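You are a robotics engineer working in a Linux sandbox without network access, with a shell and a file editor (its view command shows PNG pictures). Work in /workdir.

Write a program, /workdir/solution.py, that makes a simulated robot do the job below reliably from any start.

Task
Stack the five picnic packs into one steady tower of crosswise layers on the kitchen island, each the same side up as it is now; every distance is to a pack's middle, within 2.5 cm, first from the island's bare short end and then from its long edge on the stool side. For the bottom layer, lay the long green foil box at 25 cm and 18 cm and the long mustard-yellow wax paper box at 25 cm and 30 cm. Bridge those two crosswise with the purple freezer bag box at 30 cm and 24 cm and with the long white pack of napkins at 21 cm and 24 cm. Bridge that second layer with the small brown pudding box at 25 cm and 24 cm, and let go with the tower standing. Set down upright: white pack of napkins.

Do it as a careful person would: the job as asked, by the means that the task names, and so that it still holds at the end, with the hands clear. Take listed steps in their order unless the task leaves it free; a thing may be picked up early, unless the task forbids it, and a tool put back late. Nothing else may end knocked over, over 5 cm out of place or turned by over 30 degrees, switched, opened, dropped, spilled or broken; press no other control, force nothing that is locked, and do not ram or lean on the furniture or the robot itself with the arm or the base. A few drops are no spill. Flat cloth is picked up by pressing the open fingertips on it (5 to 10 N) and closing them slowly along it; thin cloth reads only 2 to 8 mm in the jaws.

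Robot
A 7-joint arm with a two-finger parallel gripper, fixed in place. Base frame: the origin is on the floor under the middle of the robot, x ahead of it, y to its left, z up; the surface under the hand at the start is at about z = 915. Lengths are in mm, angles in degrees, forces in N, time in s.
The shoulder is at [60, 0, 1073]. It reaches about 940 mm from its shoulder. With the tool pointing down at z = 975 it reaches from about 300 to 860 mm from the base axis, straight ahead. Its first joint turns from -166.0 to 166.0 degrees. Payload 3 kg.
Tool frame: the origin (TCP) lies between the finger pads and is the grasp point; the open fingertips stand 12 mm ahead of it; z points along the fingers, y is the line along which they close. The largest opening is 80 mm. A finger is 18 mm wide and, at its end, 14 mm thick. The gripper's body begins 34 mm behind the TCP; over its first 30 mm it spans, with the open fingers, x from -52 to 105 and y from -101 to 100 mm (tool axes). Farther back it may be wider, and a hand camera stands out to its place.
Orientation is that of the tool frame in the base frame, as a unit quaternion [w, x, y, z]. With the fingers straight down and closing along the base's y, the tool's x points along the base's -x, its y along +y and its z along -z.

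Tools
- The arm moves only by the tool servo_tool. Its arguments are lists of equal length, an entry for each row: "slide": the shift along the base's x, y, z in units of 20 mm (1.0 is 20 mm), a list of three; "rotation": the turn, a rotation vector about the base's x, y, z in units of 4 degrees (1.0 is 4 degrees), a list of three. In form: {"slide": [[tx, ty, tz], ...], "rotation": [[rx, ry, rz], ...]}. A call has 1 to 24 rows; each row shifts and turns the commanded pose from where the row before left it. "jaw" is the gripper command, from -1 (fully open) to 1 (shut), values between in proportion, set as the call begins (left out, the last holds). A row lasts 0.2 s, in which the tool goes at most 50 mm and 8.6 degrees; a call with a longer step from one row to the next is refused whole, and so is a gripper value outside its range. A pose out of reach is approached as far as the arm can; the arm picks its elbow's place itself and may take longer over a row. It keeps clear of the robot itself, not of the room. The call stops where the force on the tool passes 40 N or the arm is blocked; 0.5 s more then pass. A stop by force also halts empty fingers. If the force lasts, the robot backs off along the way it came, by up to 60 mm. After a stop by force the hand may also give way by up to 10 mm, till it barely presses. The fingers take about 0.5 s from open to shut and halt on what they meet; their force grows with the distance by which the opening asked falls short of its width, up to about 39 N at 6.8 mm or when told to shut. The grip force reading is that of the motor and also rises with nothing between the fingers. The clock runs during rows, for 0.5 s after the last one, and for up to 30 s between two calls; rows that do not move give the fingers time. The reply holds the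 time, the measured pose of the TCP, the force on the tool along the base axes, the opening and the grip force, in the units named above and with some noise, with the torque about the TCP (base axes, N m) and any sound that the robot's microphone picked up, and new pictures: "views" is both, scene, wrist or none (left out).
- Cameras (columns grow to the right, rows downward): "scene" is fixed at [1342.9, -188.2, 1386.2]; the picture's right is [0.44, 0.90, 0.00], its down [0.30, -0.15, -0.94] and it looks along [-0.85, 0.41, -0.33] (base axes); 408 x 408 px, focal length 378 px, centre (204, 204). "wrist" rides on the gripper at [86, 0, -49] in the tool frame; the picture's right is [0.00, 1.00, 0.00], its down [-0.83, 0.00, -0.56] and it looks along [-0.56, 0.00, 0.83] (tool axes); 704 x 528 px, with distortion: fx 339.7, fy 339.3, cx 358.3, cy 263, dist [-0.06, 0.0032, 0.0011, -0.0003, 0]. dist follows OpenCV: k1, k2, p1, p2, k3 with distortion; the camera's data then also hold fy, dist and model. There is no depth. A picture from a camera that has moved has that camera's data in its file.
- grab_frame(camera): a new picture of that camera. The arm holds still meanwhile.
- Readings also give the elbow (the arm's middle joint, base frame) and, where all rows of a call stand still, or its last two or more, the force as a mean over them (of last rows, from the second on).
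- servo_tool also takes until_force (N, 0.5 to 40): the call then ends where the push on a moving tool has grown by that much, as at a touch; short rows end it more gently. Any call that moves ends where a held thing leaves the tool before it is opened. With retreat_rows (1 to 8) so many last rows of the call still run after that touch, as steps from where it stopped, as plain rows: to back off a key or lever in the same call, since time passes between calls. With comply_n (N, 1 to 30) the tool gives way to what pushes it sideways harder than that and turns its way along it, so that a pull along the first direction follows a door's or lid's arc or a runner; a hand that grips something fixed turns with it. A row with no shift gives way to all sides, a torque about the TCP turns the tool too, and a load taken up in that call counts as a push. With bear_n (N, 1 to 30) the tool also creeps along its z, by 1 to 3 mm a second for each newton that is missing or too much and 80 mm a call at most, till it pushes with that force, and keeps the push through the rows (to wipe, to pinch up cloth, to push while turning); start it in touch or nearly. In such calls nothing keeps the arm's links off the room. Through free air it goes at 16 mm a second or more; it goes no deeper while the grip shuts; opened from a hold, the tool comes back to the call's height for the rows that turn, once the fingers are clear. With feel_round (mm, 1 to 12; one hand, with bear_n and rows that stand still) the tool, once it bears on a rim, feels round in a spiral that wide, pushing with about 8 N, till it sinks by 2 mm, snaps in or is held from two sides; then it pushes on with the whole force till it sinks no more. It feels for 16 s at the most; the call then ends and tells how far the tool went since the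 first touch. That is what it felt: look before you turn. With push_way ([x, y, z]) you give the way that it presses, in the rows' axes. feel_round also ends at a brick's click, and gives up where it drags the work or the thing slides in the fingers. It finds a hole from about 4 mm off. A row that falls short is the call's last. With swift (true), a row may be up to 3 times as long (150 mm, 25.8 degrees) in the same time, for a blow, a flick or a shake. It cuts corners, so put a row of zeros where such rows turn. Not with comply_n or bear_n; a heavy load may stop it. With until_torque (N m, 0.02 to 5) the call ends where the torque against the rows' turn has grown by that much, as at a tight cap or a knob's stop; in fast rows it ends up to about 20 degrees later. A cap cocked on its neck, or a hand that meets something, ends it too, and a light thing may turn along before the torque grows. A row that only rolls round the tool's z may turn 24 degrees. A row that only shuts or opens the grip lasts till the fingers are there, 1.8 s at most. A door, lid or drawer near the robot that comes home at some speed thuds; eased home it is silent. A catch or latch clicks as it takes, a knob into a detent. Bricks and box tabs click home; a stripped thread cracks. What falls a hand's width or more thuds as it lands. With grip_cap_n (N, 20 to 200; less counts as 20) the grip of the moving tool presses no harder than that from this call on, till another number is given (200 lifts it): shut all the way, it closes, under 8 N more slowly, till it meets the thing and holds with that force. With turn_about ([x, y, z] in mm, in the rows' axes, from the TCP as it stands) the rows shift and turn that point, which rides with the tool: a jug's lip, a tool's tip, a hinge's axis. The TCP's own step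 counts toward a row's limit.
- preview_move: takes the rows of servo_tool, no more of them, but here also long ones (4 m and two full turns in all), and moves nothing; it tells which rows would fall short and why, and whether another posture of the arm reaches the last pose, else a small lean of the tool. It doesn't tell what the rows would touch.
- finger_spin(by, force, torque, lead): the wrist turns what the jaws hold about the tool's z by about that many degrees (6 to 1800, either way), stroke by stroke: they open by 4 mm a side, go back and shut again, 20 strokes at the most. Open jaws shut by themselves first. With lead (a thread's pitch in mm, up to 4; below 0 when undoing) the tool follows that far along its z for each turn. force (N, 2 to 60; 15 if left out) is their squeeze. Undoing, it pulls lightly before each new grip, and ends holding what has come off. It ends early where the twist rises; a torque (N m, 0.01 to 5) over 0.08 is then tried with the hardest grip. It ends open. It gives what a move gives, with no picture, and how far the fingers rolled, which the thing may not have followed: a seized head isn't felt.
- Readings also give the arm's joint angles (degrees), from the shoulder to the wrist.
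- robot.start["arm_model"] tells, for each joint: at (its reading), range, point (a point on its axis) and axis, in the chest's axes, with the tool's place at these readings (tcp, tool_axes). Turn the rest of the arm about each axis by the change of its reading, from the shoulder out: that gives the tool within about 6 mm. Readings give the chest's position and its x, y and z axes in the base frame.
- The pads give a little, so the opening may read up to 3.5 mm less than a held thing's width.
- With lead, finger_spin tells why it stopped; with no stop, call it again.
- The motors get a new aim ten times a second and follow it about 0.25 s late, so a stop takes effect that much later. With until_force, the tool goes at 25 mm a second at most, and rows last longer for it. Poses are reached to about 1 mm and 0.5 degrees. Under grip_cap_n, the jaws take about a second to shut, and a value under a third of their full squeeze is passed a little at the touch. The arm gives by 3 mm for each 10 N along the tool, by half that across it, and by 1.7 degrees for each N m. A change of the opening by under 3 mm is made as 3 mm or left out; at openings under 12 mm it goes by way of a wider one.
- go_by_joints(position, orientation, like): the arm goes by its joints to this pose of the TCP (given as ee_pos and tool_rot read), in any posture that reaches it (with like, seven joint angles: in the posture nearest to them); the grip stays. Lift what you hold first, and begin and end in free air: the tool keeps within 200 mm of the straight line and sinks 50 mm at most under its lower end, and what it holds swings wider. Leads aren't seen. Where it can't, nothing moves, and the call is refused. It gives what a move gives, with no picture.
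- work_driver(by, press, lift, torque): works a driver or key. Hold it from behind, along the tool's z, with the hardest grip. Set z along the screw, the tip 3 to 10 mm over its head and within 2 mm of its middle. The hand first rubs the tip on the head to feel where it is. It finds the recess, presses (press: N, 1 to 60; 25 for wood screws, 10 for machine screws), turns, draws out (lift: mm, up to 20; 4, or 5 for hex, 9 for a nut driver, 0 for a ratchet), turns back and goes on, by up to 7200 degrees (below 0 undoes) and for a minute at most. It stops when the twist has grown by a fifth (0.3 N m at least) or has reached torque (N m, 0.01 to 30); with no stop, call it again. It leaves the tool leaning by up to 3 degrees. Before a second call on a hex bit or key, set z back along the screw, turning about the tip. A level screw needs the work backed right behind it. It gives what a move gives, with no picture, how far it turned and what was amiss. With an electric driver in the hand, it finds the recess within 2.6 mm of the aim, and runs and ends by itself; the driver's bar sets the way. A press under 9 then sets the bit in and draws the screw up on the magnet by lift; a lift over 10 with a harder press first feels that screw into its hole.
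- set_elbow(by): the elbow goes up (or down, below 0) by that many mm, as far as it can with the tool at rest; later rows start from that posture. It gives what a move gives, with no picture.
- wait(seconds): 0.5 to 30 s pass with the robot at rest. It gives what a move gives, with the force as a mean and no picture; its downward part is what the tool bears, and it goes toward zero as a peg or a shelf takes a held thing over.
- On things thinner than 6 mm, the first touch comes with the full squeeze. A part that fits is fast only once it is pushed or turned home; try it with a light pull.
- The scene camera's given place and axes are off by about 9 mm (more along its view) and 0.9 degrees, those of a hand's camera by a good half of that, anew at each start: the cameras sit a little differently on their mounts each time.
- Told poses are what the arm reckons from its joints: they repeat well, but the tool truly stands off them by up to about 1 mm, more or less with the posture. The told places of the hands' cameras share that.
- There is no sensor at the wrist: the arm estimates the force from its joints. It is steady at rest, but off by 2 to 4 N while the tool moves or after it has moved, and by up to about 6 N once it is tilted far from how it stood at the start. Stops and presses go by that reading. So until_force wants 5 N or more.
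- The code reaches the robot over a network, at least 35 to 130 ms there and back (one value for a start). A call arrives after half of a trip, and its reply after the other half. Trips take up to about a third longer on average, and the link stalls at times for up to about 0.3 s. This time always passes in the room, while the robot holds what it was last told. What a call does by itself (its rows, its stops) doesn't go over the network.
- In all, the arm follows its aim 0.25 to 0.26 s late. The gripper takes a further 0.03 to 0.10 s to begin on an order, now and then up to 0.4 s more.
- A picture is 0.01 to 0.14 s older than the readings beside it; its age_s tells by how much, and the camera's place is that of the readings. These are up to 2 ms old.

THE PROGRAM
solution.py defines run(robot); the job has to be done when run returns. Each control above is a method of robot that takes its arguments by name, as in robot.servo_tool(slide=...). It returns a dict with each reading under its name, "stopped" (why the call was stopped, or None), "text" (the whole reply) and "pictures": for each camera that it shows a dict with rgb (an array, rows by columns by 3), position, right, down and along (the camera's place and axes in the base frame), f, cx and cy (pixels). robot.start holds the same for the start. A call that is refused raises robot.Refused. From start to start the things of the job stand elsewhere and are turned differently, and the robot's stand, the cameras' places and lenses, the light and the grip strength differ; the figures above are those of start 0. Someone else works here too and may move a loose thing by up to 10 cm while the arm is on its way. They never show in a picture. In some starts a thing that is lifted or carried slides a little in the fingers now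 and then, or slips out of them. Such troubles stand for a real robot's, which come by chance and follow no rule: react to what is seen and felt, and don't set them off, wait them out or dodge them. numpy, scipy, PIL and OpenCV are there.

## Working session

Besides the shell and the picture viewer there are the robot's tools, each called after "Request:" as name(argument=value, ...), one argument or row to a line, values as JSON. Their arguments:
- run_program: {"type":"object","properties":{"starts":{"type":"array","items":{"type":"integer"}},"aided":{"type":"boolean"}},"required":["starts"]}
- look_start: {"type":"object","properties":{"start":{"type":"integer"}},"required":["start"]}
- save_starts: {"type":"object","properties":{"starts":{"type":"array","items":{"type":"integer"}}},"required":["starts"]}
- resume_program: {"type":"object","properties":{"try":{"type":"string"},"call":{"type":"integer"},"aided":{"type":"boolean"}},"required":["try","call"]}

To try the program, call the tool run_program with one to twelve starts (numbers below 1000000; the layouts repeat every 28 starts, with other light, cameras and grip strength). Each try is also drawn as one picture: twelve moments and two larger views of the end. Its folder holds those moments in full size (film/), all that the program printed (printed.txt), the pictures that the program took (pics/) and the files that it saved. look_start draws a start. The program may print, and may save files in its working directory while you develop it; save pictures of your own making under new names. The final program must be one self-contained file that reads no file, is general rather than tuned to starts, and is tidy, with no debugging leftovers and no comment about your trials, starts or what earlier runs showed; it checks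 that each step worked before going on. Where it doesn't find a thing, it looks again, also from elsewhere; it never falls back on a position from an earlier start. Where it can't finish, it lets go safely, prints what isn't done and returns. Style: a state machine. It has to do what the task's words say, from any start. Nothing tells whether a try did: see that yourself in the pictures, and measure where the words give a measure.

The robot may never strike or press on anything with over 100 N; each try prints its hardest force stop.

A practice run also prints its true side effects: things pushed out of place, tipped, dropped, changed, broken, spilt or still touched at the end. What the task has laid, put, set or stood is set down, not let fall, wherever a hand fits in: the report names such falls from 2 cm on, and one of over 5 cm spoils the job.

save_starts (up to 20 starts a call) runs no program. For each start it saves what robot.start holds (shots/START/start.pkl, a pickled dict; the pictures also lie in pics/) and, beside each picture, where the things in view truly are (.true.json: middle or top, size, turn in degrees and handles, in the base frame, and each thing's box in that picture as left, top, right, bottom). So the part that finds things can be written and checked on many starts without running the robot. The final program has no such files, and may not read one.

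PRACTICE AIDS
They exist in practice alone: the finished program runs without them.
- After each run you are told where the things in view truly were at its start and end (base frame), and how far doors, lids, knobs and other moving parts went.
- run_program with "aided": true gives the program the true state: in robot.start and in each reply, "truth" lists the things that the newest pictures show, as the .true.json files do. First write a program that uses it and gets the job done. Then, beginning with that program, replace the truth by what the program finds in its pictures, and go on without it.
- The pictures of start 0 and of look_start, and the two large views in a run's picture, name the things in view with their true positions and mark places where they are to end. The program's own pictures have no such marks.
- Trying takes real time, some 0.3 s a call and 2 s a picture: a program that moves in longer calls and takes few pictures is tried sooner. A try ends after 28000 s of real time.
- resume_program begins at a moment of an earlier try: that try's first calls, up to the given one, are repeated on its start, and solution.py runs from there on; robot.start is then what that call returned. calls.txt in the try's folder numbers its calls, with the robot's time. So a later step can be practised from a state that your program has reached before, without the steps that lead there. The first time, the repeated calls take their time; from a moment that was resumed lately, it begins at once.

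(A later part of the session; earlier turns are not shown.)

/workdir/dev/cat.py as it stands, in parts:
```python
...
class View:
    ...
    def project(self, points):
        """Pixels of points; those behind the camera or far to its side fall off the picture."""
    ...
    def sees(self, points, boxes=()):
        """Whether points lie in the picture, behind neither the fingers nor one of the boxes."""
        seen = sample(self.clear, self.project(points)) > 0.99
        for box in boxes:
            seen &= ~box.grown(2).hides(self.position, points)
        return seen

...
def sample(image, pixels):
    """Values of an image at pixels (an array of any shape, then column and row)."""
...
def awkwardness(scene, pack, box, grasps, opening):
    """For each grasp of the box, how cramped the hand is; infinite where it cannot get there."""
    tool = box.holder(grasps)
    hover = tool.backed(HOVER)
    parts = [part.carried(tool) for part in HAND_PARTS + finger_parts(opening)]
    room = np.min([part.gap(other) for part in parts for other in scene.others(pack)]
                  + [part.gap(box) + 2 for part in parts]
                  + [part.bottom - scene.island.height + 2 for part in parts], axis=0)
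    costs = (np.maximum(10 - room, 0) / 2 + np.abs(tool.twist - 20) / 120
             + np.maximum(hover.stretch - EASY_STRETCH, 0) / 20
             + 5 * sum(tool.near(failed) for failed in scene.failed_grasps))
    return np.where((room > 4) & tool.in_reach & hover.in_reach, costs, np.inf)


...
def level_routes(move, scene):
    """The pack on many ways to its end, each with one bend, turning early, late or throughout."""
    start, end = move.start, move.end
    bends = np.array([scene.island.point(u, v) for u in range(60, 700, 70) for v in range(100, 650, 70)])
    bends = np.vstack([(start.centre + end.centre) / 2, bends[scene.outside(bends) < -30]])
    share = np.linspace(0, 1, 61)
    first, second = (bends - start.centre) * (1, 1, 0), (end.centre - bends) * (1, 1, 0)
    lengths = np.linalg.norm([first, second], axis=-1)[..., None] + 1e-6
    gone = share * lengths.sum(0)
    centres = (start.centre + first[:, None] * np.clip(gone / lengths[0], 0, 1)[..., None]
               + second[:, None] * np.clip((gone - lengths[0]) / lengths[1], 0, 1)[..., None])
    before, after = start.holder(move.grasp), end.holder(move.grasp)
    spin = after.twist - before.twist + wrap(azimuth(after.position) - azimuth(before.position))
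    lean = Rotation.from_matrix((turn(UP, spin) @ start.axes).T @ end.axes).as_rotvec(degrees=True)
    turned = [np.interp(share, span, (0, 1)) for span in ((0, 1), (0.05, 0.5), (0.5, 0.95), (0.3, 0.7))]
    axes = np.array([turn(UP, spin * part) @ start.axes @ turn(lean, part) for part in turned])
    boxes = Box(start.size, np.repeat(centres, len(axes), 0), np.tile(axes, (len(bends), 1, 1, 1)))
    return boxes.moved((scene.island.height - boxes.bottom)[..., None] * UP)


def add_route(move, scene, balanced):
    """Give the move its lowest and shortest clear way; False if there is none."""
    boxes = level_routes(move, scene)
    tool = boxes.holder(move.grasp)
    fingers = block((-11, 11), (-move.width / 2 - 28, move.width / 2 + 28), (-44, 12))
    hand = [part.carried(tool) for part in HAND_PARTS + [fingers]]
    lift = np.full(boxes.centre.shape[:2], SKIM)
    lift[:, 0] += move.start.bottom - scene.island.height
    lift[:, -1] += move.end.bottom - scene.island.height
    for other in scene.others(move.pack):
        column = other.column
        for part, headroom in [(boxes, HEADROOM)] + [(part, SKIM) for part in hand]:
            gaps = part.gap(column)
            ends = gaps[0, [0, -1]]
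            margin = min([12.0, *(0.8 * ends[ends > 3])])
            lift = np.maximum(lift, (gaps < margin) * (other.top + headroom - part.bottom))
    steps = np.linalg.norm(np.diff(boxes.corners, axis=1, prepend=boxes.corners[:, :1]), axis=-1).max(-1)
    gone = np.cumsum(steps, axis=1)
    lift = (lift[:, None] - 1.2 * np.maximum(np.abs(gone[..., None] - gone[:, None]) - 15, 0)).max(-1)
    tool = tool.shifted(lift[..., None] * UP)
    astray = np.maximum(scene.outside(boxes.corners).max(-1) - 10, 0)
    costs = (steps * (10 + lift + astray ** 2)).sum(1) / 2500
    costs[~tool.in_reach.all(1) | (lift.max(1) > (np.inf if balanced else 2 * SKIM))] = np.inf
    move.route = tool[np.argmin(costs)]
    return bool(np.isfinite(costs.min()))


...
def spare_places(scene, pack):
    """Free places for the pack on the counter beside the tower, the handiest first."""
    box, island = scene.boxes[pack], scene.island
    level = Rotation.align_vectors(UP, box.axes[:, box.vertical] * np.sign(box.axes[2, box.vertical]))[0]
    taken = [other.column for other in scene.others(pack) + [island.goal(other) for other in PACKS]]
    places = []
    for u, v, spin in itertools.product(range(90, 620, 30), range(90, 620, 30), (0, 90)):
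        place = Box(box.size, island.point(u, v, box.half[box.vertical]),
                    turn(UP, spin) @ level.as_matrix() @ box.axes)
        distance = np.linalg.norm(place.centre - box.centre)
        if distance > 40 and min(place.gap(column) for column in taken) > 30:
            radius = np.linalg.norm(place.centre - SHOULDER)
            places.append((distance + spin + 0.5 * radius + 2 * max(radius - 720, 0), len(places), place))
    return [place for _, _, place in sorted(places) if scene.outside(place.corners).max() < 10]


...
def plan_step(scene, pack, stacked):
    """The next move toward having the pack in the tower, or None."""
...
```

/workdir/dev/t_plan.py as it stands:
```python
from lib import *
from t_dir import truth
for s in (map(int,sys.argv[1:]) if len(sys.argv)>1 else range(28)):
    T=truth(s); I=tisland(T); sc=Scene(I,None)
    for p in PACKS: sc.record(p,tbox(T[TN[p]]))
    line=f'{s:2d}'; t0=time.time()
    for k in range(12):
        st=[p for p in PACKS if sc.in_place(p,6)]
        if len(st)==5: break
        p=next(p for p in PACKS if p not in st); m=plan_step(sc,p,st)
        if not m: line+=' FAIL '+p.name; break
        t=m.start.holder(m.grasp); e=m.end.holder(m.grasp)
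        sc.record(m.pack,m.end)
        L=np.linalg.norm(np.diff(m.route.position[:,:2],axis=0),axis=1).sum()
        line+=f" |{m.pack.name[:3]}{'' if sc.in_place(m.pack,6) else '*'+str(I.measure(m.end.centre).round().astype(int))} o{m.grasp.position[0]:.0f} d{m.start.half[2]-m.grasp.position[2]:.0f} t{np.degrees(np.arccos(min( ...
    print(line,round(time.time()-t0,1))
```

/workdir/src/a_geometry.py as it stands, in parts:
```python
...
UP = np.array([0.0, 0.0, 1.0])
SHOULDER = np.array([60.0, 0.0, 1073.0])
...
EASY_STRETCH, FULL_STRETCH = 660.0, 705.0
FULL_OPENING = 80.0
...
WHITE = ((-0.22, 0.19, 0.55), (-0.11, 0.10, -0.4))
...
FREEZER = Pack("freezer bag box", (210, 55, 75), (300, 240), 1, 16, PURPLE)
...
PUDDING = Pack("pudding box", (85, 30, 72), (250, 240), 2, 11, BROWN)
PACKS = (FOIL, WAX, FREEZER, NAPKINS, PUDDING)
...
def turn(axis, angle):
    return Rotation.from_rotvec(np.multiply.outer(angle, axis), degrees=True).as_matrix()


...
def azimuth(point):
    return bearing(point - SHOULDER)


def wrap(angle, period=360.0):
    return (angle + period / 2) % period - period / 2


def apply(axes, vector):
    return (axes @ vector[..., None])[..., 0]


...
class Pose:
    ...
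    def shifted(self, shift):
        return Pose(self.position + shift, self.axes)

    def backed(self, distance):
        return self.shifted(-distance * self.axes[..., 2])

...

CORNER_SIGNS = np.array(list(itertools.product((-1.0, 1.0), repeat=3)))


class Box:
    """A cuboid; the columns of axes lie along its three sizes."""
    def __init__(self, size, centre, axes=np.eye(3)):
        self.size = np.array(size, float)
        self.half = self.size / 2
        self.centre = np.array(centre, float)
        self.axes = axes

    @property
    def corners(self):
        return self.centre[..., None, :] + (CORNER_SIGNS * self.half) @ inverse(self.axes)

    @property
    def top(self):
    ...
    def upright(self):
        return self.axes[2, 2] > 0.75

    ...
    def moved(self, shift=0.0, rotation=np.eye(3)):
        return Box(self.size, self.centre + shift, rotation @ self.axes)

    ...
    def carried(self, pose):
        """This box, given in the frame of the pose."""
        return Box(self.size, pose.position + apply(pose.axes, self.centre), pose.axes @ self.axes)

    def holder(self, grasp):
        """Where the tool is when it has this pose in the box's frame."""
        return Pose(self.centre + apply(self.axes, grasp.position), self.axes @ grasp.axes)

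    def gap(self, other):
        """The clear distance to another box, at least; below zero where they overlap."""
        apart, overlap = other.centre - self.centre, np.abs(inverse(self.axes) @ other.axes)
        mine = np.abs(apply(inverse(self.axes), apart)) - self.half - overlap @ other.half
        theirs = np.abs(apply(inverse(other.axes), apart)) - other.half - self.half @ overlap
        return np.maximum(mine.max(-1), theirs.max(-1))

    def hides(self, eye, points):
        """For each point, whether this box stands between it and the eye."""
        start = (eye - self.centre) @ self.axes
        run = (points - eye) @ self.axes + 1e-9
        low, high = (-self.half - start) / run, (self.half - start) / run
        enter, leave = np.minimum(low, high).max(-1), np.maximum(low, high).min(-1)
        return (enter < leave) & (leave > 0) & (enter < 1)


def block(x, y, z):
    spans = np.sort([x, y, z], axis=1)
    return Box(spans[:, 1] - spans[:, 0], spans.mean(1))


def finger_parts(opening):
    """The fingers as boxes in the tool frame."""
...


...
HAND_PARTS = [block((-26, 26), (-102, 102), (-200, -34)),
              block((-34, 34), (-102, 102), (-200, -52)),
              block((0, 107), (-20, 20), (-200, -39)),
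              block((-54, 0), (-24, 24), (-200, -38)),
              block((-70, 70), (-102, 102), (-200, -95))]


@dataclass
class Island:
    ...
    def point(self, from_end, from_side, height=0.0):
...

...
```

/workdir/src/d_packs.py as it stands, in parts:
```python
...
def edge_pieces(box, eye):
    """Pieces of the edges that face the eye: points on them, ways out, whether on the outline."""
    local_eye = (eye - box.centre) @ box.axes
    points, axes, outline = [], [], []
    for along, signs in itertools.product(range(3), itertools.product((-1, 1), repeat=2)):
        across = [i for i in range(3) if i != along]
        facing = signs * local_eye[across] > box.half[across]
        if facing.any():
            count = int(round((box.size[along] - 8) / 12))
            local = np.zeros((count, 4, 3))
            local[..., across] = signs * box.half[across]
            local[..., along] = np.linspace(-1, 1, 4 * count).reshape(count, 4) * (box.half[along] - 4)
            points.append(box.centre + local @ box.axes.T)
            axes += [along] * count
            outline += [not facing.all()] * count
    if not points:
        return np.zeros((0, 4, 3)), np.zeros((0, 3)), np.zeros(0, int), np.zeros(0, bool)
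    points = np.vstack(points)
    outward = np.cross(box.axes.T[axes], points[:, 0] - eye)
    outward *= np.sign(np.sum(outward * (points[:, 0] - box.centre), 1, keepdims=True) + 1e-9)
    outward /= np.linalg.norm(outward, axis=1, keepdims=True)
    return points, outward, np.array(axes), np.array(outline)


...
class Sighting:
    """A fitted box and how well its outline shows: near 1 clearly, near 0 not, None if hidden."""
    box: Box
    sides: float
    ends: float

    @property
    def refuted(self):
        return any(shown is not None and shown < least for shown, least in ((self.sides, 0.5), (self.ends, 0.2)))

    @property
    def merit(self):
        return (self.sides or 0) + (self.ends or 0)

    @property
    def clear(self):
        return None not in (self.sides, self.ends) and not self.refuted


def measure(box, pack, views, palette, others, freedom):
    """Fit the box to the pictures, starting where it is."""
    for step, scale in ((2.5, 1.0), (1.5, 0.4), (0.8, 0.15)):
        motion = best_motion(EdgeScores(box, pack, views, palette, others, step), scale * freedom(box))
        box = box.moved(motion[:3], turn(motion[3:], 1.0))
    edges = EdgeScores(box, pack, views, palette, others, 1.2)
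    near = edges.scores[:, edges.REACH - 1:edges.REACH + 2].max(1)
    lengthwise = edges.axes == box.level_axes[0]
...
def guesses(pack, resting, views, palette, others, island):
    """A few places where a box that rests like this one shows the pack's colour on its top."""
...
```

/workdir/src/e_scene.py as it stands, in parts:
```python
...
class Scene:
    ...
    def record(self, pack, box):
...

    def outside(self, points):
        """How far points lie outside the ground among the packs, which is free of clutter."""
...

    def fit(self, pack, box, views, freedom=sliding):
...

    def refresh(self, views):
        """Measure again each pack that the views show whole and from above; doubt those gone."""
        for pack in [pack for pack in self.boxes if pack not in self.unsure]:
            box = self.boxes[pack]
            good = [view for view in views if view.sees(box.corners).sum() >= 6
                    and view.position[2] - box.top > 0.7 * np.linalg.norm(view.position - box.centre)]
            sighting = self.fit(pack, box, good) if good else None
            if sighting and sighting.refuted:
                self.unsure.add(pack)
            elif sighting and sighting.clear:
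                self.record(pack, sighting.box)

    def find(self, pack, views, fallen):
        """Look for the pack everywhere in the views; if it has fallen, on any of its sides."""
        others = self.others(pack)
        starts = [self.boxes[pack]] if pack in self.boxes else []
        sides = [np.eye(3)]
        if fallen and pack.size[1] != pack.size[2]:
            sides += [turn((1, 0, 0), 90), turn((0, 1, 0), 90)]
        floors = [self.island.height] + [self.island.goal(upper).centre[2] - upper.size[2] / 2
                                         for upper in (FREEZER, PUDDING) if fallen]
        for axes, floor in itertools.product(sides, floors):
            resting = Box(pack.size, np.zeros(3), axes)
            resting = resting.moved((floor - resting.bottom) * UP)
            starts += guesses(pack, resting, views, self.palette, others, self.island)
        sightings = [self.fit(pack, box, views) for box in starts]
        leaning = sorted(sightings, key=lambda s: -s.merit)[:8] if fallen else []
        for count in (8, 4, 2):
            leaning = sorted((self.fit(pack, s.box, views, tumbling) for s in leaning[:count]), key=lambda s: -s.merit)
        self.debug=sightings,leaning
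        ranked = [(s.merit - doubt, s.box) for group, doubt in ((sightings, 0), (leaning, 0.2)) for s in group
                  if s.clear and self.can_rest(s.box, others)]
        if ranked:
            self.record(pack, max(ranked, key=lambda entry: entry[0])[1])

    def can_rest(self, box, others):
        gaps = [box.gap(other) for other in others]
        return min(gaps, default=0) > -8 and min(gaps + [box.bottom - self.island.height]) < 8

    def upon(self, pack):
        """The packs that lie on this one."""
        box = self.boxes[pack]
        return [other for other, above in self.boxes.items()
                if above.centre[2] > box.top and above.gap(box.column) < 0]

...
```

```bash
cd /workdir && cp -r src /tmp/src_v1 && python - <<'E'
def sub(f,a,b,n=1):
    s=open(f).read(); assert s.count(a)>=1,(f,a); open(f,'w').write(s.replace(a,b,n))
# geometry
sub('src/a_geometry.py','''    @property
    def stretch(self):
        """How far the arm's wrist has to be from its shoulder."""
        fingers = self.axes[..., 2]
        wrist = self.position - 207 * fingers - SHOULDER
        along = (wrist * fingers).sum(-1)
        return np.hypot(along, np.linalg.norm(wrist - along[..., None] * fingers, axis=-1) - 88)

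    @property
    def in_reach(self):
        radius = np.linalg.norm((self.position - SHOULDER)[..., :2], axis=-1)
        return (self.stretch < FULL_STRETCH) & (radius > 270) & (abs(self.twist - 30) < 125)
''','''    @property
    def tilt(self):
        return np.degrees(np.arccos(np.clip(-self.axes[..., 2, 2], -1, 1)))

    @property
    def wrist(self):
        """The middle of the arm's wrist, which stands off the tool's axis toward the shoulder."""
        fingers = self.axes[..., 2]
        behind = self.position - 207 * fingers
        return behind + 88 * unit(np.cross(np.cross(fingers, SHOULDER - behind), fingers))

    @property
    def stretch(self):
        return np.linalg.norm(self.wrist - SHOULDER, axis=-1)

    @property
    def in_reach(self):
        stretch, radius = self.stretch, np.linalg.norm((self.position - SHOULDER)[..., :2], axis=-1)
        return (stretch > 260) & (stretch < FULL_STRETCH) & (radius > 270) & (abs(self.twist - 30) < 125)
''')
sub('src/a_geometry.py','''def apply(axes, vector):''','''def unit(vector):
    return vector / (np.linalg.norm(vector, axis=-1, keepdims=True) + 1e-9)


def apply(axes, vector):''')
sub('src/a_geometry.py','''

CORNER_SIGNS =''','''

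def joined(*poses):
    return Pose(np.vstack([pose.position for pose in poses]),
                np.vstack([pose.axes.reshape(-1, 3, 3) for pose in poses]))


CORNER_SIGNS =''')
sub('src/a_geometry.py','''        self.axes = axes

    @property
    def corners''','''        self.axes = axes

    def __getitem__(self, index):
        return Box(self.size, self.centre[index], self.axes[index])

    @property
    def corners''')
sub('src/a_geometry.py','''    @property
    def column(self):''','''    @property
    def level(self):
        return abs(self.axes[2, self.vertical]) > 0.995

    @property
    def column(self):''')
sub('src/a_geometry.py','''    def hides(self, eye, points):''','''    def crossing_gap(self, other):
        """The same, also where the two boxes pass each other edge to edge."""
        normals = np.cross(self.axes.T[:, None], other.axes.T).reshape(-1, 3)
        normals = unit(normals[np.linalg.norm(normals, axis=1) > 0.1])
        breadths = np.abs(normals @ self.axes) @ self.half + np.abs(normals @ other.axes) @ other.half
        return max(self.gap(other), *(np.abs(normals @ (other.centre - self.centre)) - breadths))

    def hides(self, eye, points):''')
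sub('src/d_packs.py','''    outward /= np.linalg.norm(outward, axis=1, keepdims=True)
    return points, outward, np.array(axes), np.array(outline)''','''    return points, unit(outward), np.array(axes), np.array(outline)''')
open('src/d_packs.py','a').write('''

def lettering(box, views, others):
    """How much whiter the upper half of its long sides is than the lower, as with print upright."""
    along, height = np.meshgrid(np.linspace(-0.4, 0.7, 45), np.linspace(0.2, 0.7, 6))
    total, weights = 0.0, 0.3
    for view, side in itertools.product(views, (1, -1)):
        bands = np.array([np.stack([-side * along, np.full_like(along, side), half * height], -1) for half in (1, -1)])
        points = box.centre + (bands * box.half) @ box.axes.T
        squareness = side * box.axes[:, 1] @ unit(view.position - points.mean((0, 1, 2)))
        seen = view.sees(points, others).all(0)
        if squareness > 0.25 and seen.mean() > 0.3:
            upper, lower = np.log(sample(view.rgb, view.project(points)).min(-1) + 10.0)
            total += squareness * seen.mean() * (upper - lower)[seen].mean()
            weights += squareness * seen.mean()
    return total / weights


def right_way_round(pack, box, before, views, others):
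    """The box with its top where the print shows it, or else where a single topple would leave it."""
    likely_top = before.axes[:, 2]
    if box.vertical != before.vertical:
        away = box.axes[:, before.vertical]
        away = away * np.sign(away[:2] @ (box.centre - before.centre)[:2])
        likely_top = turn(unit(np.cross(UP, away)), 90) @ likely_top
    step = 90 if pack.size[1] == pack.size[2] else 180
    trust = 0 if pack.colour is WHITE else 12
    return max((box.moved(0, turn(box.axes[:, 0], angle)) for angle in range(0, 360, step)),
               key=lambda option: option.axes[:, 2] @ likely_top + trust * lettering(option, views, others))
''')
s=open('src/e_scene.py').read()
a=s.index('    def find(self'); b=s.index('    def upon(self')
s=s[:a]+'''    def find(self, pack, views, fallen):
        """Look for the pack everywhere in the views; if it may have fallen, however it lies."""
        others = self.others(pack)
        starts = [self.boxes[pack]] if pack in self.boxes else []
        sides = [np.eye(3)]
        if fallen and pack.size[1] != pack.size[2]:
            sides += [turn((1, 0, 0), 90), turn((0, 1, 0), 90)]
        floors = [self.island.height] + [self.island.goal(upper).centre[2] - upper.size[2] / 2
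                                         for upper in (FREEZER, PUDDING) if fallen]
        for axes, floor in itertools.product(sides, floors):
            resting = Box(pack.size, np.zeros(3), axes)
            resting = resting.moved((floor - resting.bottom) * UP)
            starts += guesses(pack, resting, views, self.palette, others, self.island)
        lying = [self.fit(pack, box, views) for box in starts]
        leaning = lying if fallen else []
        for count in (8, 4, 2):
            best = sorted(leaning, key=lambda sighting: -sighting.merit)[:count]
            leaning = [self.fit(pack, sighting.box, views, tumbling) for sighting in best]
        ranked = [(sighting.merit - doubt, sighting.box) for group, doubt in ((lying, 0), (leaning, 0.25))
                  for sighting in group if sighting.clear and self.can_rest(sighting.box, others)]
        merit, box = max(ranked, key=lambda entry: entry[0], default=(0, None))
        if merit > 1.0:
            if fallen:
                box = right_way_round(pack, box, self.boxes.get(pack, self.island.goal(pack)), views, others)
            self.record(pack, box)

    def can_rest(self, box, others):
        return -10 < min([box.crossing_gap(other) for other in others] + [box.bottom - self.island.height]) < 8

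'''+s[b:]
s=s.replace("view.position[2] - box.top > 0.7 * np.linalg.norm(view.position - box.centre)","unit(view.position - box.centre)[2] > 0.77")
open('src/e_scene.py','w').write(s)
E
cat > src/f_plan.py <<'E'


# ---------------------------------------------------------------- planning

GRIP_DEPTH = 24.0        # of the grasp point under the pack's top
HOVER = 72.0             # from the grasp point back to where the hand takes its last look
SKIM = 10.0              # under a carried pack, over the counter
HEADROOM = 36.0          # under a carried pack, over another: enough should it slide in the fingers
HAND_ROOM = 90.0         # a pack farther off than this is not in the hand's way
BALANCED = 24.0          # held farther from its middle, a pack tips and can only be slid along
TILTS = (0, 5, -5, 10, -10, 15, -15, 22, -22, 30, -30)   # of the hand, along the pack
LEANS = (0, 8, -8, 14, -14, 20, -20)                      # across it, to get at a far or leaning one
ROLL_TILTS = (30, -30, 38, -38, 45, -45, 52, -52, 60, -60)
ROUTE_POINTS = 61


@dataclass
class Move:
    pack: Pack
    start: Box
    end: Box
    approach: Pose       # the tool in the pack's frame as it comes down
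    grasp: Pose          # and once the jaws have squared the pack to themselves
    width: float
    opening: float
    cost: float
    route: Pose = None   # the tool from above the start to above the end

    @property
    def pick_up(self):
        return self.start.holder(self.approach)

    @property
    def put_down(self):
        return self.end.holder(self.grasp)

    def held(self, tool):
        """The pack in the jaws, with the tool at this pose."""
        axes = tool.axes @ self.grasp.axes.T
        return Box(self.pack.size, tool.position - axes @ self.grasp.position, axes)


def top_grasps(box, across, balanced, tilts, leans=(0,)):
    """Approaches and grasps in the box's frame that close along this axis, and their drawbacks."""
    down = -np.sign(box.axes[2, box.vertical]) * np.eye(3)[box.vertical]
    reach = min(box.half[3 - box.vertical - across] - 12, BALANCED if balanced else np.inf) // 8
    lacking = (0, 5, 10) if balanced and box.upright else (0, 5, 10, 16) if balanced else (0, 5, 10, 16, 21, 25)
    side, offset, tilt, lean, lacking = np.array(list(itertools.product(
        (1, -1), 8 * np.arange(-reach, reach + 1), tilts, leans, lacking))).T
    closing = side[:, None] * np.eye(3)[across]
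    along = np.cross(closing, down)
    square = np.stack([along, closing, np.broadcast_to(down, along.shape)], -1)
    tilted = turn((0, 1, 0), -tilt)
    positions = offset[:, None] * along + (GRIP_DEPTH - lacking - box.half[box.vertical])[:, None] * down
    return (Pose(positions, square @ turn((1, 0, 0), lean) @ tilted), Pose(positions, square @ tilted),
            np.abs(offset) / 20 + np.abs(lean) / 5 + lacking / 4)


def awkwardness(scene, pack, box, grasps, opening):
    """For each grasp of the box, how cramped the hand is; infinite where it cannot get there."""
    tool = box.holder(grasps)
    hover = tool.backed(HOVER)
    parts = [part.carried(tool) for part in HAND_PARTS + finger_parts(opening)] + [Box(WRIST_SIZE, tool.wrist)]
    room = np.min([part.gap(other) for part in parts for other in scene.others(pack)]
                  + [part.gap(box) + 2 for part in parts]
                  + [part.bottom - scene.island.height + 2 for part in parts], axis=0)
    costs = (np.maximum(10 - room, 0) / 2 + tool.tilt / 16 + np.abs(tool.twist - 20) / 120
             + np.maximum(hover.stretch - EASY_STRETCH, 0) / 20
             + 5 * sum(tool.near(failed) for failed in scene.failed_grasps))
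    return np.where((room > 4) & tool.in_reach & hover.in_reach, costs, np.inf)


def pick_ups(scene, pack, box, balanced):
    """Ways to take hold of the box, as (width, opening, approaches, grasps, costs) for each opening."""
    hard_to_get = not box.level or not balanced and np.linalg.norm(box.centre - SHOULDER) > 780
    found = []
    for across in (axis for axis in box.level_axes if box.size[axis] < FULL_OPENING):
        width = box.size[across]
        tipping = np.degrees(np.arctan2(width, box.size[box.vertical])) if box.level else 90
        leans = [lean for lean in LEANS if abs(lean) <= hard_to_get * 0.6 * tipping]
        approaches, grasps, drawbacks = top_grasps(box, across, balanced, TILTS, leans)
        for opening in sorted({min(width + spare, FULL_OPENING) for spare in (24, 16, 10)}):
            costs = drawbacks + (24 + width - opening) / 8 + awkwardness(scene, pack, box, approaches, opening)
            possible = np.isfinite(costs)
            if possible.any():
                found.append((width, opening, approaches[possible], grasps[possible], costs[possible]))
    return found


def grips(scene, pack, start, holds, end):
    """Moves with room for the hand at the end too: the best on either half, either way round."""
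    moves = {}
    for width, opening, approaches, grasps, costs in holds:
        spin = np.abs(end.holder(grasps).twist - start.holder(approaches).twist)
        totals = costs + awkwardness(scene, pack, end, grasps, opening) + spin / 120
        for index in np.flatnonzero(np.isfinite(totals)):
            kind = grasps.position[index, 0] > 0, round(grasps.axes[index, :, 1] @ (1, 2, 3))
            if kind not in moves or totals[index] < moves[kind].cost:
                moves[kind] = Move(pack, start, end, approaches[index], grasps[index], width, opening, totals[index])
    return list(moves.values())


def level_routes(move, scene):
    """The pack on many ways to its end, each with one bend, turning early, late or throughout."""
    before, after = move.pick_up, move.put_down
    start, end = move.held(before), move.end
    bends = np.array([scene.island.point(u, v) for u in range(60, 700, 70) for v in range(100, 650, 70)])
    bends = np.vstack([(start.centre + end.centre) / 2, bends[scene.outside(bends) < -30]])
    share = np.linspace(0, 1, ROUTE_POINTS)
    first, second = (bends - start.centre) * (1, 1, 0), (end.centre - bends) * (1, 1, 0)
    lengths = np.linalg.norm([first, second], axis=-1)[..., None] + 1e-6
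    gone = share * lengths.sum(0)
    centres = (start.centre + first[:, None] * np.clip(gone / lengths[0], 0, 1)[..., None]
               + second[:, None] * np.clip((gone - lengths[0]) / lengths[1], 0, 1)[..., None])
    spin = after.twist - before.twist + wrap(azimuth(after.position) - azimuth(before.position))
    lean = Rotation.from_matrix((turn(UP, spin) @ start.axes).T @ end.axes).as_rotvec(degrees=True)
    turned = [np.interp(share, span, (0, 1)) for span in ((0, 1), (0.05, 0.5), (0.5, 0.95), (0.3, 0.7))]
    axes = np.array([turn(UP, spin * part) @ start.axes @ turn(lean, part) for part in turned])
    boxes = Box(start.size, np.repeat(centres, len(axes), 0), np.tile(axes, (len(bends), 1, 1, 1)))
    return boxes.moved((scene.island.height - boxes.bottom)[..., None] * UP)


def add_route(move, scene, balanced):
    """Give the move its lowest and shortest clear way; False if there is none."""
    boxes = level_routes(move, scene)
    tool = boxes.holder(move.grasp)
    fingers = block((-11, 11), (-move.width / 2 - 28, move.width / 2 + 28), (-44, 12))
    hand = [part.carried(tool) for part in HAND_PARTS + [fingers]] + [Box(WRIST_SIZE, tool.wrist)]
    lift = np.full(boxes.centre.shape[:2], SKIM)
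    lift[:, 0] += max(move.start.bottom - scene.island.height, 0)
    lift[:, -1] += move.end.bottom - scene.island.height
    for other in scene.others(move.pack):
        column = other.column
        for part, headroom in [(boxes, HEADROOM)] + [(part, SKIM) for part in hand]:
            gaps = part.gap(column)
            ends = gaps[0, [0, -1]]
            margin = min([12.0, *(0.8 * ends[ends > (3 if balanced else -3)])])
            lift = np.maximum(lift, (gaps < margin - 1) * (other.top + headroom - part.bottom))
    steps = np.linalg.norm(np.diff(boxes.corners, axis=1, prepend=boxes.corners[:, :1]), axis=-1).max(-1)
    gone = np.cumsum(steps, axis=1)
    lift = (lift[:, None] - 1.2 * np.maximum(np.abs(gone[..., None] - gone[:, None]) - 15, 0)).max(-1)
    lift = np.maximum(lift, np.minimum(np.maximum.accumulate(lift, axis=1), HEADROOM))
    tool = tool.shifted(lift[..., None] * UP)
    astray = np.maximum(scene.outside(boxes.corners).max(-1) - 10, 0)
    costs = (steps * (10 + lift + astray ** 2)).sum(1)
    costs[~tool.in_reach.all(1) | (lift.max(1) > (np.inf if balanced else 2 * SKIM))] = np.inf
    move.route = tool[np.argmin(costs)]
    return bool(np.isfinite(costs.min()))


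def carries(scene, pack, choices):
    """Moves to each group of ends in turn: held at the pack's middle if it can be, else slid."""
    start, floor = scene.boxes[pack], scene.island.height
    holds = {balanced: pick_ups(scene, pack, start, balanced)
             for balanced in ((True, False) if start.level and start.bottom < floor + SKIM else (True,))}
    for ends in choices if any(holds.values()) else ():
        options = [(move, balanced) for end in ends for balanced in holds if balanced or end.bottom < floor + SKIM
                   for move in grips(scene, pack, start, holds[balanced], end)]
        for move, balanced in sorted(options, key=lambda option: option[0].cost):
            if add_route(move, scene, balanced):
                yield move


def rolls(scene, pack, start):
    """Moves that tip a fallen pack a quarter turn over a bottom edge: onto its end, then upright."""
    if not start.level or start.bottom > scene.island.height + SKIM:
        return []
    across = 2 if start.vertical == 1 else 1
    width, along = start.size[across], 3 - across - start.vertical
    opening = min(width + 24, FULL_OPENING)
    moves = []
    for ahead in (start.axes[:, along], -start.axes[:, along]):
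        edge = start.centre + start.half[along] * ahead - start.half[start.vertical] * UP
        turns = turn(unit(np.cross(UP, ahead)), np.linspace(0, 90, ROUTE_POINTS))
        boxes = Box(start.size, edge + turns @ (start.centre - edge), turns @ start.axes)
        gaps = np.array([boxes.gap(other) for other in scene.others(pack)])
        if (start.vertical == 0 and not boxes[-1].upright or scene.outside(boxes.corners).max() > 10
                or (gaps < np.minimum(gaps[:, :1] - 1, 15)).any()):
            continue
        _, grasps, costs = top_grasps(start, across, False, ROLL_TILTS)
        for stage in (-1, 0, 15, 30, 45):
            costs = costs + awkwardness(scene, pack, boxes[stage], grasps, opening) / (1 if stage < 1 else 4)
            grasps, costs = grasps[np.isfinite(costs)], costs[np.isfinite(costs)]
            if not len(costs):
                break
        for side in (1, -1):
            for index in [i for i in np.argsort(costs) if grasps.axes[i, across, 1] * side > 0][:1]:
                moves.append(Move(pack, start, boxes[-1], grasps[index], grasps[index], width, opening,
                                  costs[index], boxes.holder(grasps[index]).shifted(3 * UP)))
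    return sorted(moves, key=lambda move: move.cost)


def spare_places(scene, pack):
    """Free places for the pack on the counter beside the tower, the handiest first."""
    box, island = scene.boxes[pack], scene.island
    level = Rotation.align_vectors(UP, box.axes[:, box.vertical] * np.sign(box.axes[2, box.vertical]))[0]
    spins = wrap(island.heading - box.yaw + np.arange(0, 360, 90))
    spins = [0.0, *spins[np.abs(spins) > 10]]
    spin, u, v = np.array(list(itertools.product(spins, range(90, 620, 30), range(90, 620, 30)))).T
    places = Box(box.size, island.point(u[:, None], v[:, None], box.half[box.vertical]),
                 turn(UP, spin) @ level.as_matrix() @ box.axes)
    taken = [other.column for other in scene.others(pack) + [island.goal(other) for other in PACKS]]
    effort = np.linalg.norm(places.centre - box.centre, axis=1) + np.abs(spin)
    radius = np.linalg.norm(places.centre - SHOULDER, axis=1)
    free = ((effort > 40) & (np.min([places.gap(column) for column in taken], axis=0) > 30)
            & (scene.outside(places.corners).max(-1) < 10))
    return [places[i] for i in np.argsort(effort + 0.5 * radius + 2 * np.maximum(radius - 720, 0)) if free[i]]


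def asides(scene, pack, suits=lambda place: True):
    """Moves that take the pack to a spare place that suits."""
    places = itertools.islice(filter(suits, spare_places(scene, pack)), 25)
    yield from carries(scene, pack, ([place] for place in places))


def clearings(scene, pack, loose):
    """Moves that take a loose neighbour, or one of its neighbours, away from the pack."""
    box = scene.boxes[pack]
    rest = [other for other in loose if other is not pack]
    near = sorted((other for other in rest if box.gap(scene.boxes[other]) < HAND_ROOM),
                  key=lambda other: box.gap(scene.boxes[other]))
    for other in near:
        yield from asides(scene, other, lambda place: box.gap(place) > HAND_ROOM + 10)
    for other in near:
        yield from clearings(scene, other, rest)


def next_moves(scene, pack, stacked):
    """Moves toward having the pack in the tower, the best first."""
    box, goal = scene.boxes[pack], scene.island.goal(pack)
    goals = goal, goal.moved(0, turn(goal.axes[:, 2], 180))
    loose = [other for other in PACKS if other not in stacked]
    in_the_way = scene.upon(pack) + [
        other for other in PACKS if other is not pack and scene.boxes[other].gap(goal.column) < 8
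        and (other in loose or other.layer > pack.layer)]

    def handy(place):
        holds = pick_ups(scene, pack, place, pack.layer > 0)
        return any(grips(scene, pack, place, holds, end) for end in goals)

    if in_the_way:
        pack = in_the_way[0]
        while scene.upon(pack):
            pack = scene.upon(pack)[0]
        yield from asides(scene, pack)
    elif box.upright:
        yield from carries(scene, pack, [goals])
        yield from asides(scene, pack, handy)
    else:
        yield from rolls(scene, pack, box)
        yield from asides(scene, pack, lambda place: rolls(scene, pack, place))
    yield from clearings(scene, pack, loose)
E
python - <<'E'
def sub(f,a,b,n=1):
    s=open(f).read(); assert s.count(a)>=1,(f,a); open(f,'w').write(s.replace(a,b,n))
sub('/workdir/src/a_geometry.py','''              block((-70, 70), (-102, 102), (-200, -95))]
''','''              block((-70, 70), (-102, 102), (-200, -95))]
WRIST_SIZE = (170, 170, 170)
''')
for f in ('t_plan','t_mc'):
    sub(f'/workdir/dev/{f}.py','m=plan_step(sc,p,st)','m=next(next_moves(sc,p,st),None)')
    sub(f'/workdir/dev/{f}.py','t=m.start.holder(m.grasp)','t=m.pick_up')
E
cd dev; python t_plan.py | cut -c1-330; python t_tumble.py 012_start13 012_start1 012_start2 012_start4 012_start6| grep -v "tilt [02] "
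```

```text
 0 |foi o0 d24 t0 s24 w1>8 h10 |wax o0 d19 t0 s24 w12>24 h22 |fre o0 d24 t5 s24 w122>105 h90 |pac o0 d24 t0 s16 w52>108 h91 |pud o0 d24 t0 s24 w-60>17 h165 3.4
 1 |foi o0 d24 t0 s24 w-3>1 h10 |wax o8 d24 t0 s24 w7>16 h30 |fre o0 d24 t0 s24 w114>98 h90 |pac o0 d24 t0 s16 w51>100 h110 |pud o0 d24 t0 s24 w121>9 h165 3.8
 2 |foi o0 d24 t0 s24 w-2>9 h10 |wax o0 d19 t0 s24 w12>27 h25 |fre o0 d24 t0 s24 w-59>-73 h90 |pac o0 d24 t0 s16 w66>111 h91 |pud o0 d24 t0 s24 w126>19 h165 2.3
 3 |foi o0 d24 t0 s24 w-5>7 h10 |wax o8 d19 t0 s24 w10>22 h10 |fre o0 d24 t5 s24 w120>103 h90 |pac o0 d24 t0 s16 w50>106 h91 |pud o0 d24 t0 s24 w-59>15 h165 5.1
 4 |foi o0 d24 t0 s24 w1>8 h10 |wax o-8 d19 t0 s24 w14>24 h10 |fre o0 d24 t0 s24 w-59>-75 h90 |pac o0 d24 t0 s16 w45>108 h108 |pud o0 d24 t0 s24 w-54>17 h165 2.3
 5 |foi o0 d24 t0 s24 w1>8 h10 |wax o-8 d19 t0 s24 w16>24 h25 |fre o0 d24 t5 s24 w121>105 h90 |pac o0 d24 t0 s16 w56>108 h91 |pud o0 d24 t0 s24 w-58>17 h165 3.5
 6 |foi o0 d24 t0 s24 w-4>5 h10 |wax o8 d19 t0 s24 w10>20 h25 |fre o0 d24 t0 s24 w118>102 h90 |pac o0 d24 t0 s16 w49>104 h91 |pud o0 d24 t0 s24 w118>13 h165 4.1
 7 |foi o0 d24 t0 s24 w-0>8 h10 |wax o16 d19 t0 s24 w14>25 h46 |fre o0 d24 t0 s24 w-61>-75 h90 |pac o0 d24 t0 s16 w45>108 h91 |pud o0 d24 t0 s24 w124>17 h165 2.3
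 8 |foi o0 d24 t0 s24 w5>9 h10 |wax o0 d19 t0 s24 w13>27 h25 |fre o16 d24 t0 s24 w-59>-71 h90 |pac o0 d24 t0 s16 w60>111 h91 |pud o0 d24 t0 s24 w-61>19 h165 2.2
 9 |foi o0 d24 t0 s24 w1>1 h10 |wax o8 d19 t0 s24 w9>16 h25 |fre o0 d24 t0 s24 w114>98 h90 |pac o0 d24 t0 s16 w45>100 h91 |pud o0 d24 t0 s24 w-64>9 h165 4.0
10 |foi o0 d24 t0 s24 w5>6 h10 |wax o0 d19 t0 s24 w17>22 h25 |fre o0 d24 t0 s24 w-59>-77 h90 |pac o0 d24 t0 s16 w45>106 h109 |pud o0 d24 t0 s24 w-55>14 h165 2.3
11 |foi o0 d14 t0 s24 w5>8 h10 |wax o0 d19 t0 s24 w11>24 h25 |fre o0 d24 t0 s24 w-59>-75 h90 |pac o0 d24 t0 s16 w57>108 h91 |pud o0 d24 t0 s24 w-56>17 h165 2.7
12 |foi o0 d24 t0 s24 w-1>5 h10 |wax o0 d19 t0 s24 w9>20 h22 |fre*[480 450] o-48 d24 t0 s24 w-63>-69 h10 |fre o0 d24 t0 s24 w115>102 h90 |pac o0 d24 t0 s16 w38>104 h91 |pud o0 d24 t0 s24 w-64>13 h165 8.1
13 |foi o0 d24 t0 s24 w5>6 h10 |wax o0 d19 t0 s24 w13>22 h46 |fre o0 d24 t0 s24 w-61>-77 h112 |pac o0 d24 t0 s16 w43>106 h91 |pud o0 d24 t0 s24 w-64>14 h165 2.4
14 |foi o0 d24 t0 s24 w2>9 h10 |wax o0 d19 t0 s24 w18>27 h46 |fre o0 d24 t0 s24 w-56>-73 h90 |pac o0 d24 t0 s16 w63>111 h91 |pud o0 d24 t0 s24 w-59>19 h165 2.7
15 |foi o0 d24 t0 s24 w4>15 h10 |wax o0 d19 t0 s24 w15>30 h10 |fre o0 d24 t0 s24 w-55>-70 h90 |pac o0 d24 t0 s16 w51>115 h91 |pud o0 d24 t0 s24 w-52>23 h165 2.7
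16 |foi o0 d24 t0 s24 w-2>7 h10 |wax o24 d19 t0 s24 w14>23 h25 |fre o0 d14 t0 s10 w-60>-77 h90 |pac o0 d24 t0 s16 w48>106 h91 |pud o0 d24 t0 s24 w-59>15 h165 4.6
17 |foi o0 d24 t0 s24 w1>9 h10 |wax o-24 d19 t0 s24 w15>26 h25 |fre o0 d24 t0 s24 w-59>-73 h90 |pac o0 d24 t0 s16 w46>111 h91 |pud o0 d24 t0 s24 w-56>19 h165 2.7
18 |foi o0 d24 t0 s24 w4>14 h10 |pac*[270 510] o0 d24 t0 s24 w43>43 h10 |pac*[210 480] o0 d24 t0 s24 w43>45 h10 FAIL wax paper box 38.4
19 |foi o0 d14 t0 s16 w7>8 h10 |wax o0 d19 t0 s24 w13>24 h71 |fre o0 d24 t0 s24 w-64>-75 h90 |pac o0 d24 t0 s16 w50>108 h91 |pud o0 d24 t0 s24 w-61>17 h165 2.0
20 |foi o0 d24 t0 s24 w10>15 h10 |wax o0 d19 t0 s24 w17>30 h25 |fre*[540 360] o-88 d24 t0 s24 w-64>-74 h10 |fre o0 d24 t0 s24 w-67>-70 h90 |pac o0 d24 t0 s16 w53>115 h91 |pud o0 d24 t0 s24 w-57>23 h165 2.6
21 |foi o0 d24 t0 s24 w2>7 h10 |wax o16 d19 t0 s24 w12>22 h22 |fre o0 d19 t10 s24 w120>103 h90 |pac o0 d24 t0 s16 w41>106 h91 |pud o0 d24 t0 s24 w-63>15 h165 4.8
22 |foi o0 d24 t0 s24 w6>15 h10 |wax o0 d19 t0 s24 w15>30 h22 |fre o0 d24 t0 s24 w-55>-69 h90 |pac o0 d24 t0 s16 w47>115 h91 |pud o0 d24 t0 s24 w-55>23 h165 2.2
23 |foi o0 d24 t0 s24 w1>8 h10 |wax o0 d19 t0 s24 w12>24 h10 |fre o-8 d24 t5 s24 w119>104 h91 |pac o0 d24 t0 s16 w53>108 h91 |pud o0 d24 t0 s24 w-54>17 h165 3.2
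24 |foi o0 d24 t0 s24 w-1>8 h10 |wax o24 d19 t5 s24 w11>25 h27 |fre o0 d24 t0 s24 w-60>-75 h90 |pac o0 d24 t0 s16 w54>108 h110 |pud o0 d24 t0 s24 w125>17 h165 2.4
25 |foi o0 d24 t0 s24 w1>7 h10 |wax o8 d19 t5 s24 w11>22 h47 |fre o0 d24 t5 s24 w115>103 h90 |pac o0 d24 t0 s16 w37>106 h91 |pud o0 d24 t0 s24 w-65>15 h165 4.6
26 |foi o0 d24 t0 s24 w4>7 h10 |wax o8 d19 t5 s24 w16>22 h27 |fre o-8 d24 t5 s24 w121>102 h91 |pac o0 d24 t0 s16 w48>106 h91 |pud o0 d24 t0 s24 w121>15 h165 5.0
27 |foi o0 d24 t0 s24 w1>7 h10 |wax o0 d19 t5 s24 w12>22 h27 |fre o-24 d19 t15 s24 w117>101 h91 |pac o0 d24 t0 s16 w48>106 h108 |pud o0 d24 t0 s24 w-56>15 h165 5.2
012_start1 30 pudding true tilt 90 | found 90.0 err [-0.4 -0.   1.9] yaw -0.2 score 1.13 1.0 cpu 4.5
012_start11 18 pack of true tilt 90 | found 90.0 err [-2.   0.  -1.5] yaw -0.2 score 0.96 0.96 cpu 5.9
012_start13 25 pack of true tilt 38 | found 33.4 err [-1.8 -2.  -1.1] yaw 0.1 score 1.23 1.11 cpu 6.1
012_start2 19 freezer true tilt 90 | found 90.0 err [ 1.5  0.5 -0.2] yaw -0.1 score 1.09 1.19 cpu 6.3
012_start4 27 pudding true tilt 90 | found 90.0 err [ 0.1 -0.   0.4] yaw -0.6 score 0.95 0.83 cpu 3.8
012_start6 21 pack of true tilt 90 | found 90.0 err [-0.3  0.  -0.6] yaw -0.1 score 1.07 1.08 cpu 6.2
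```

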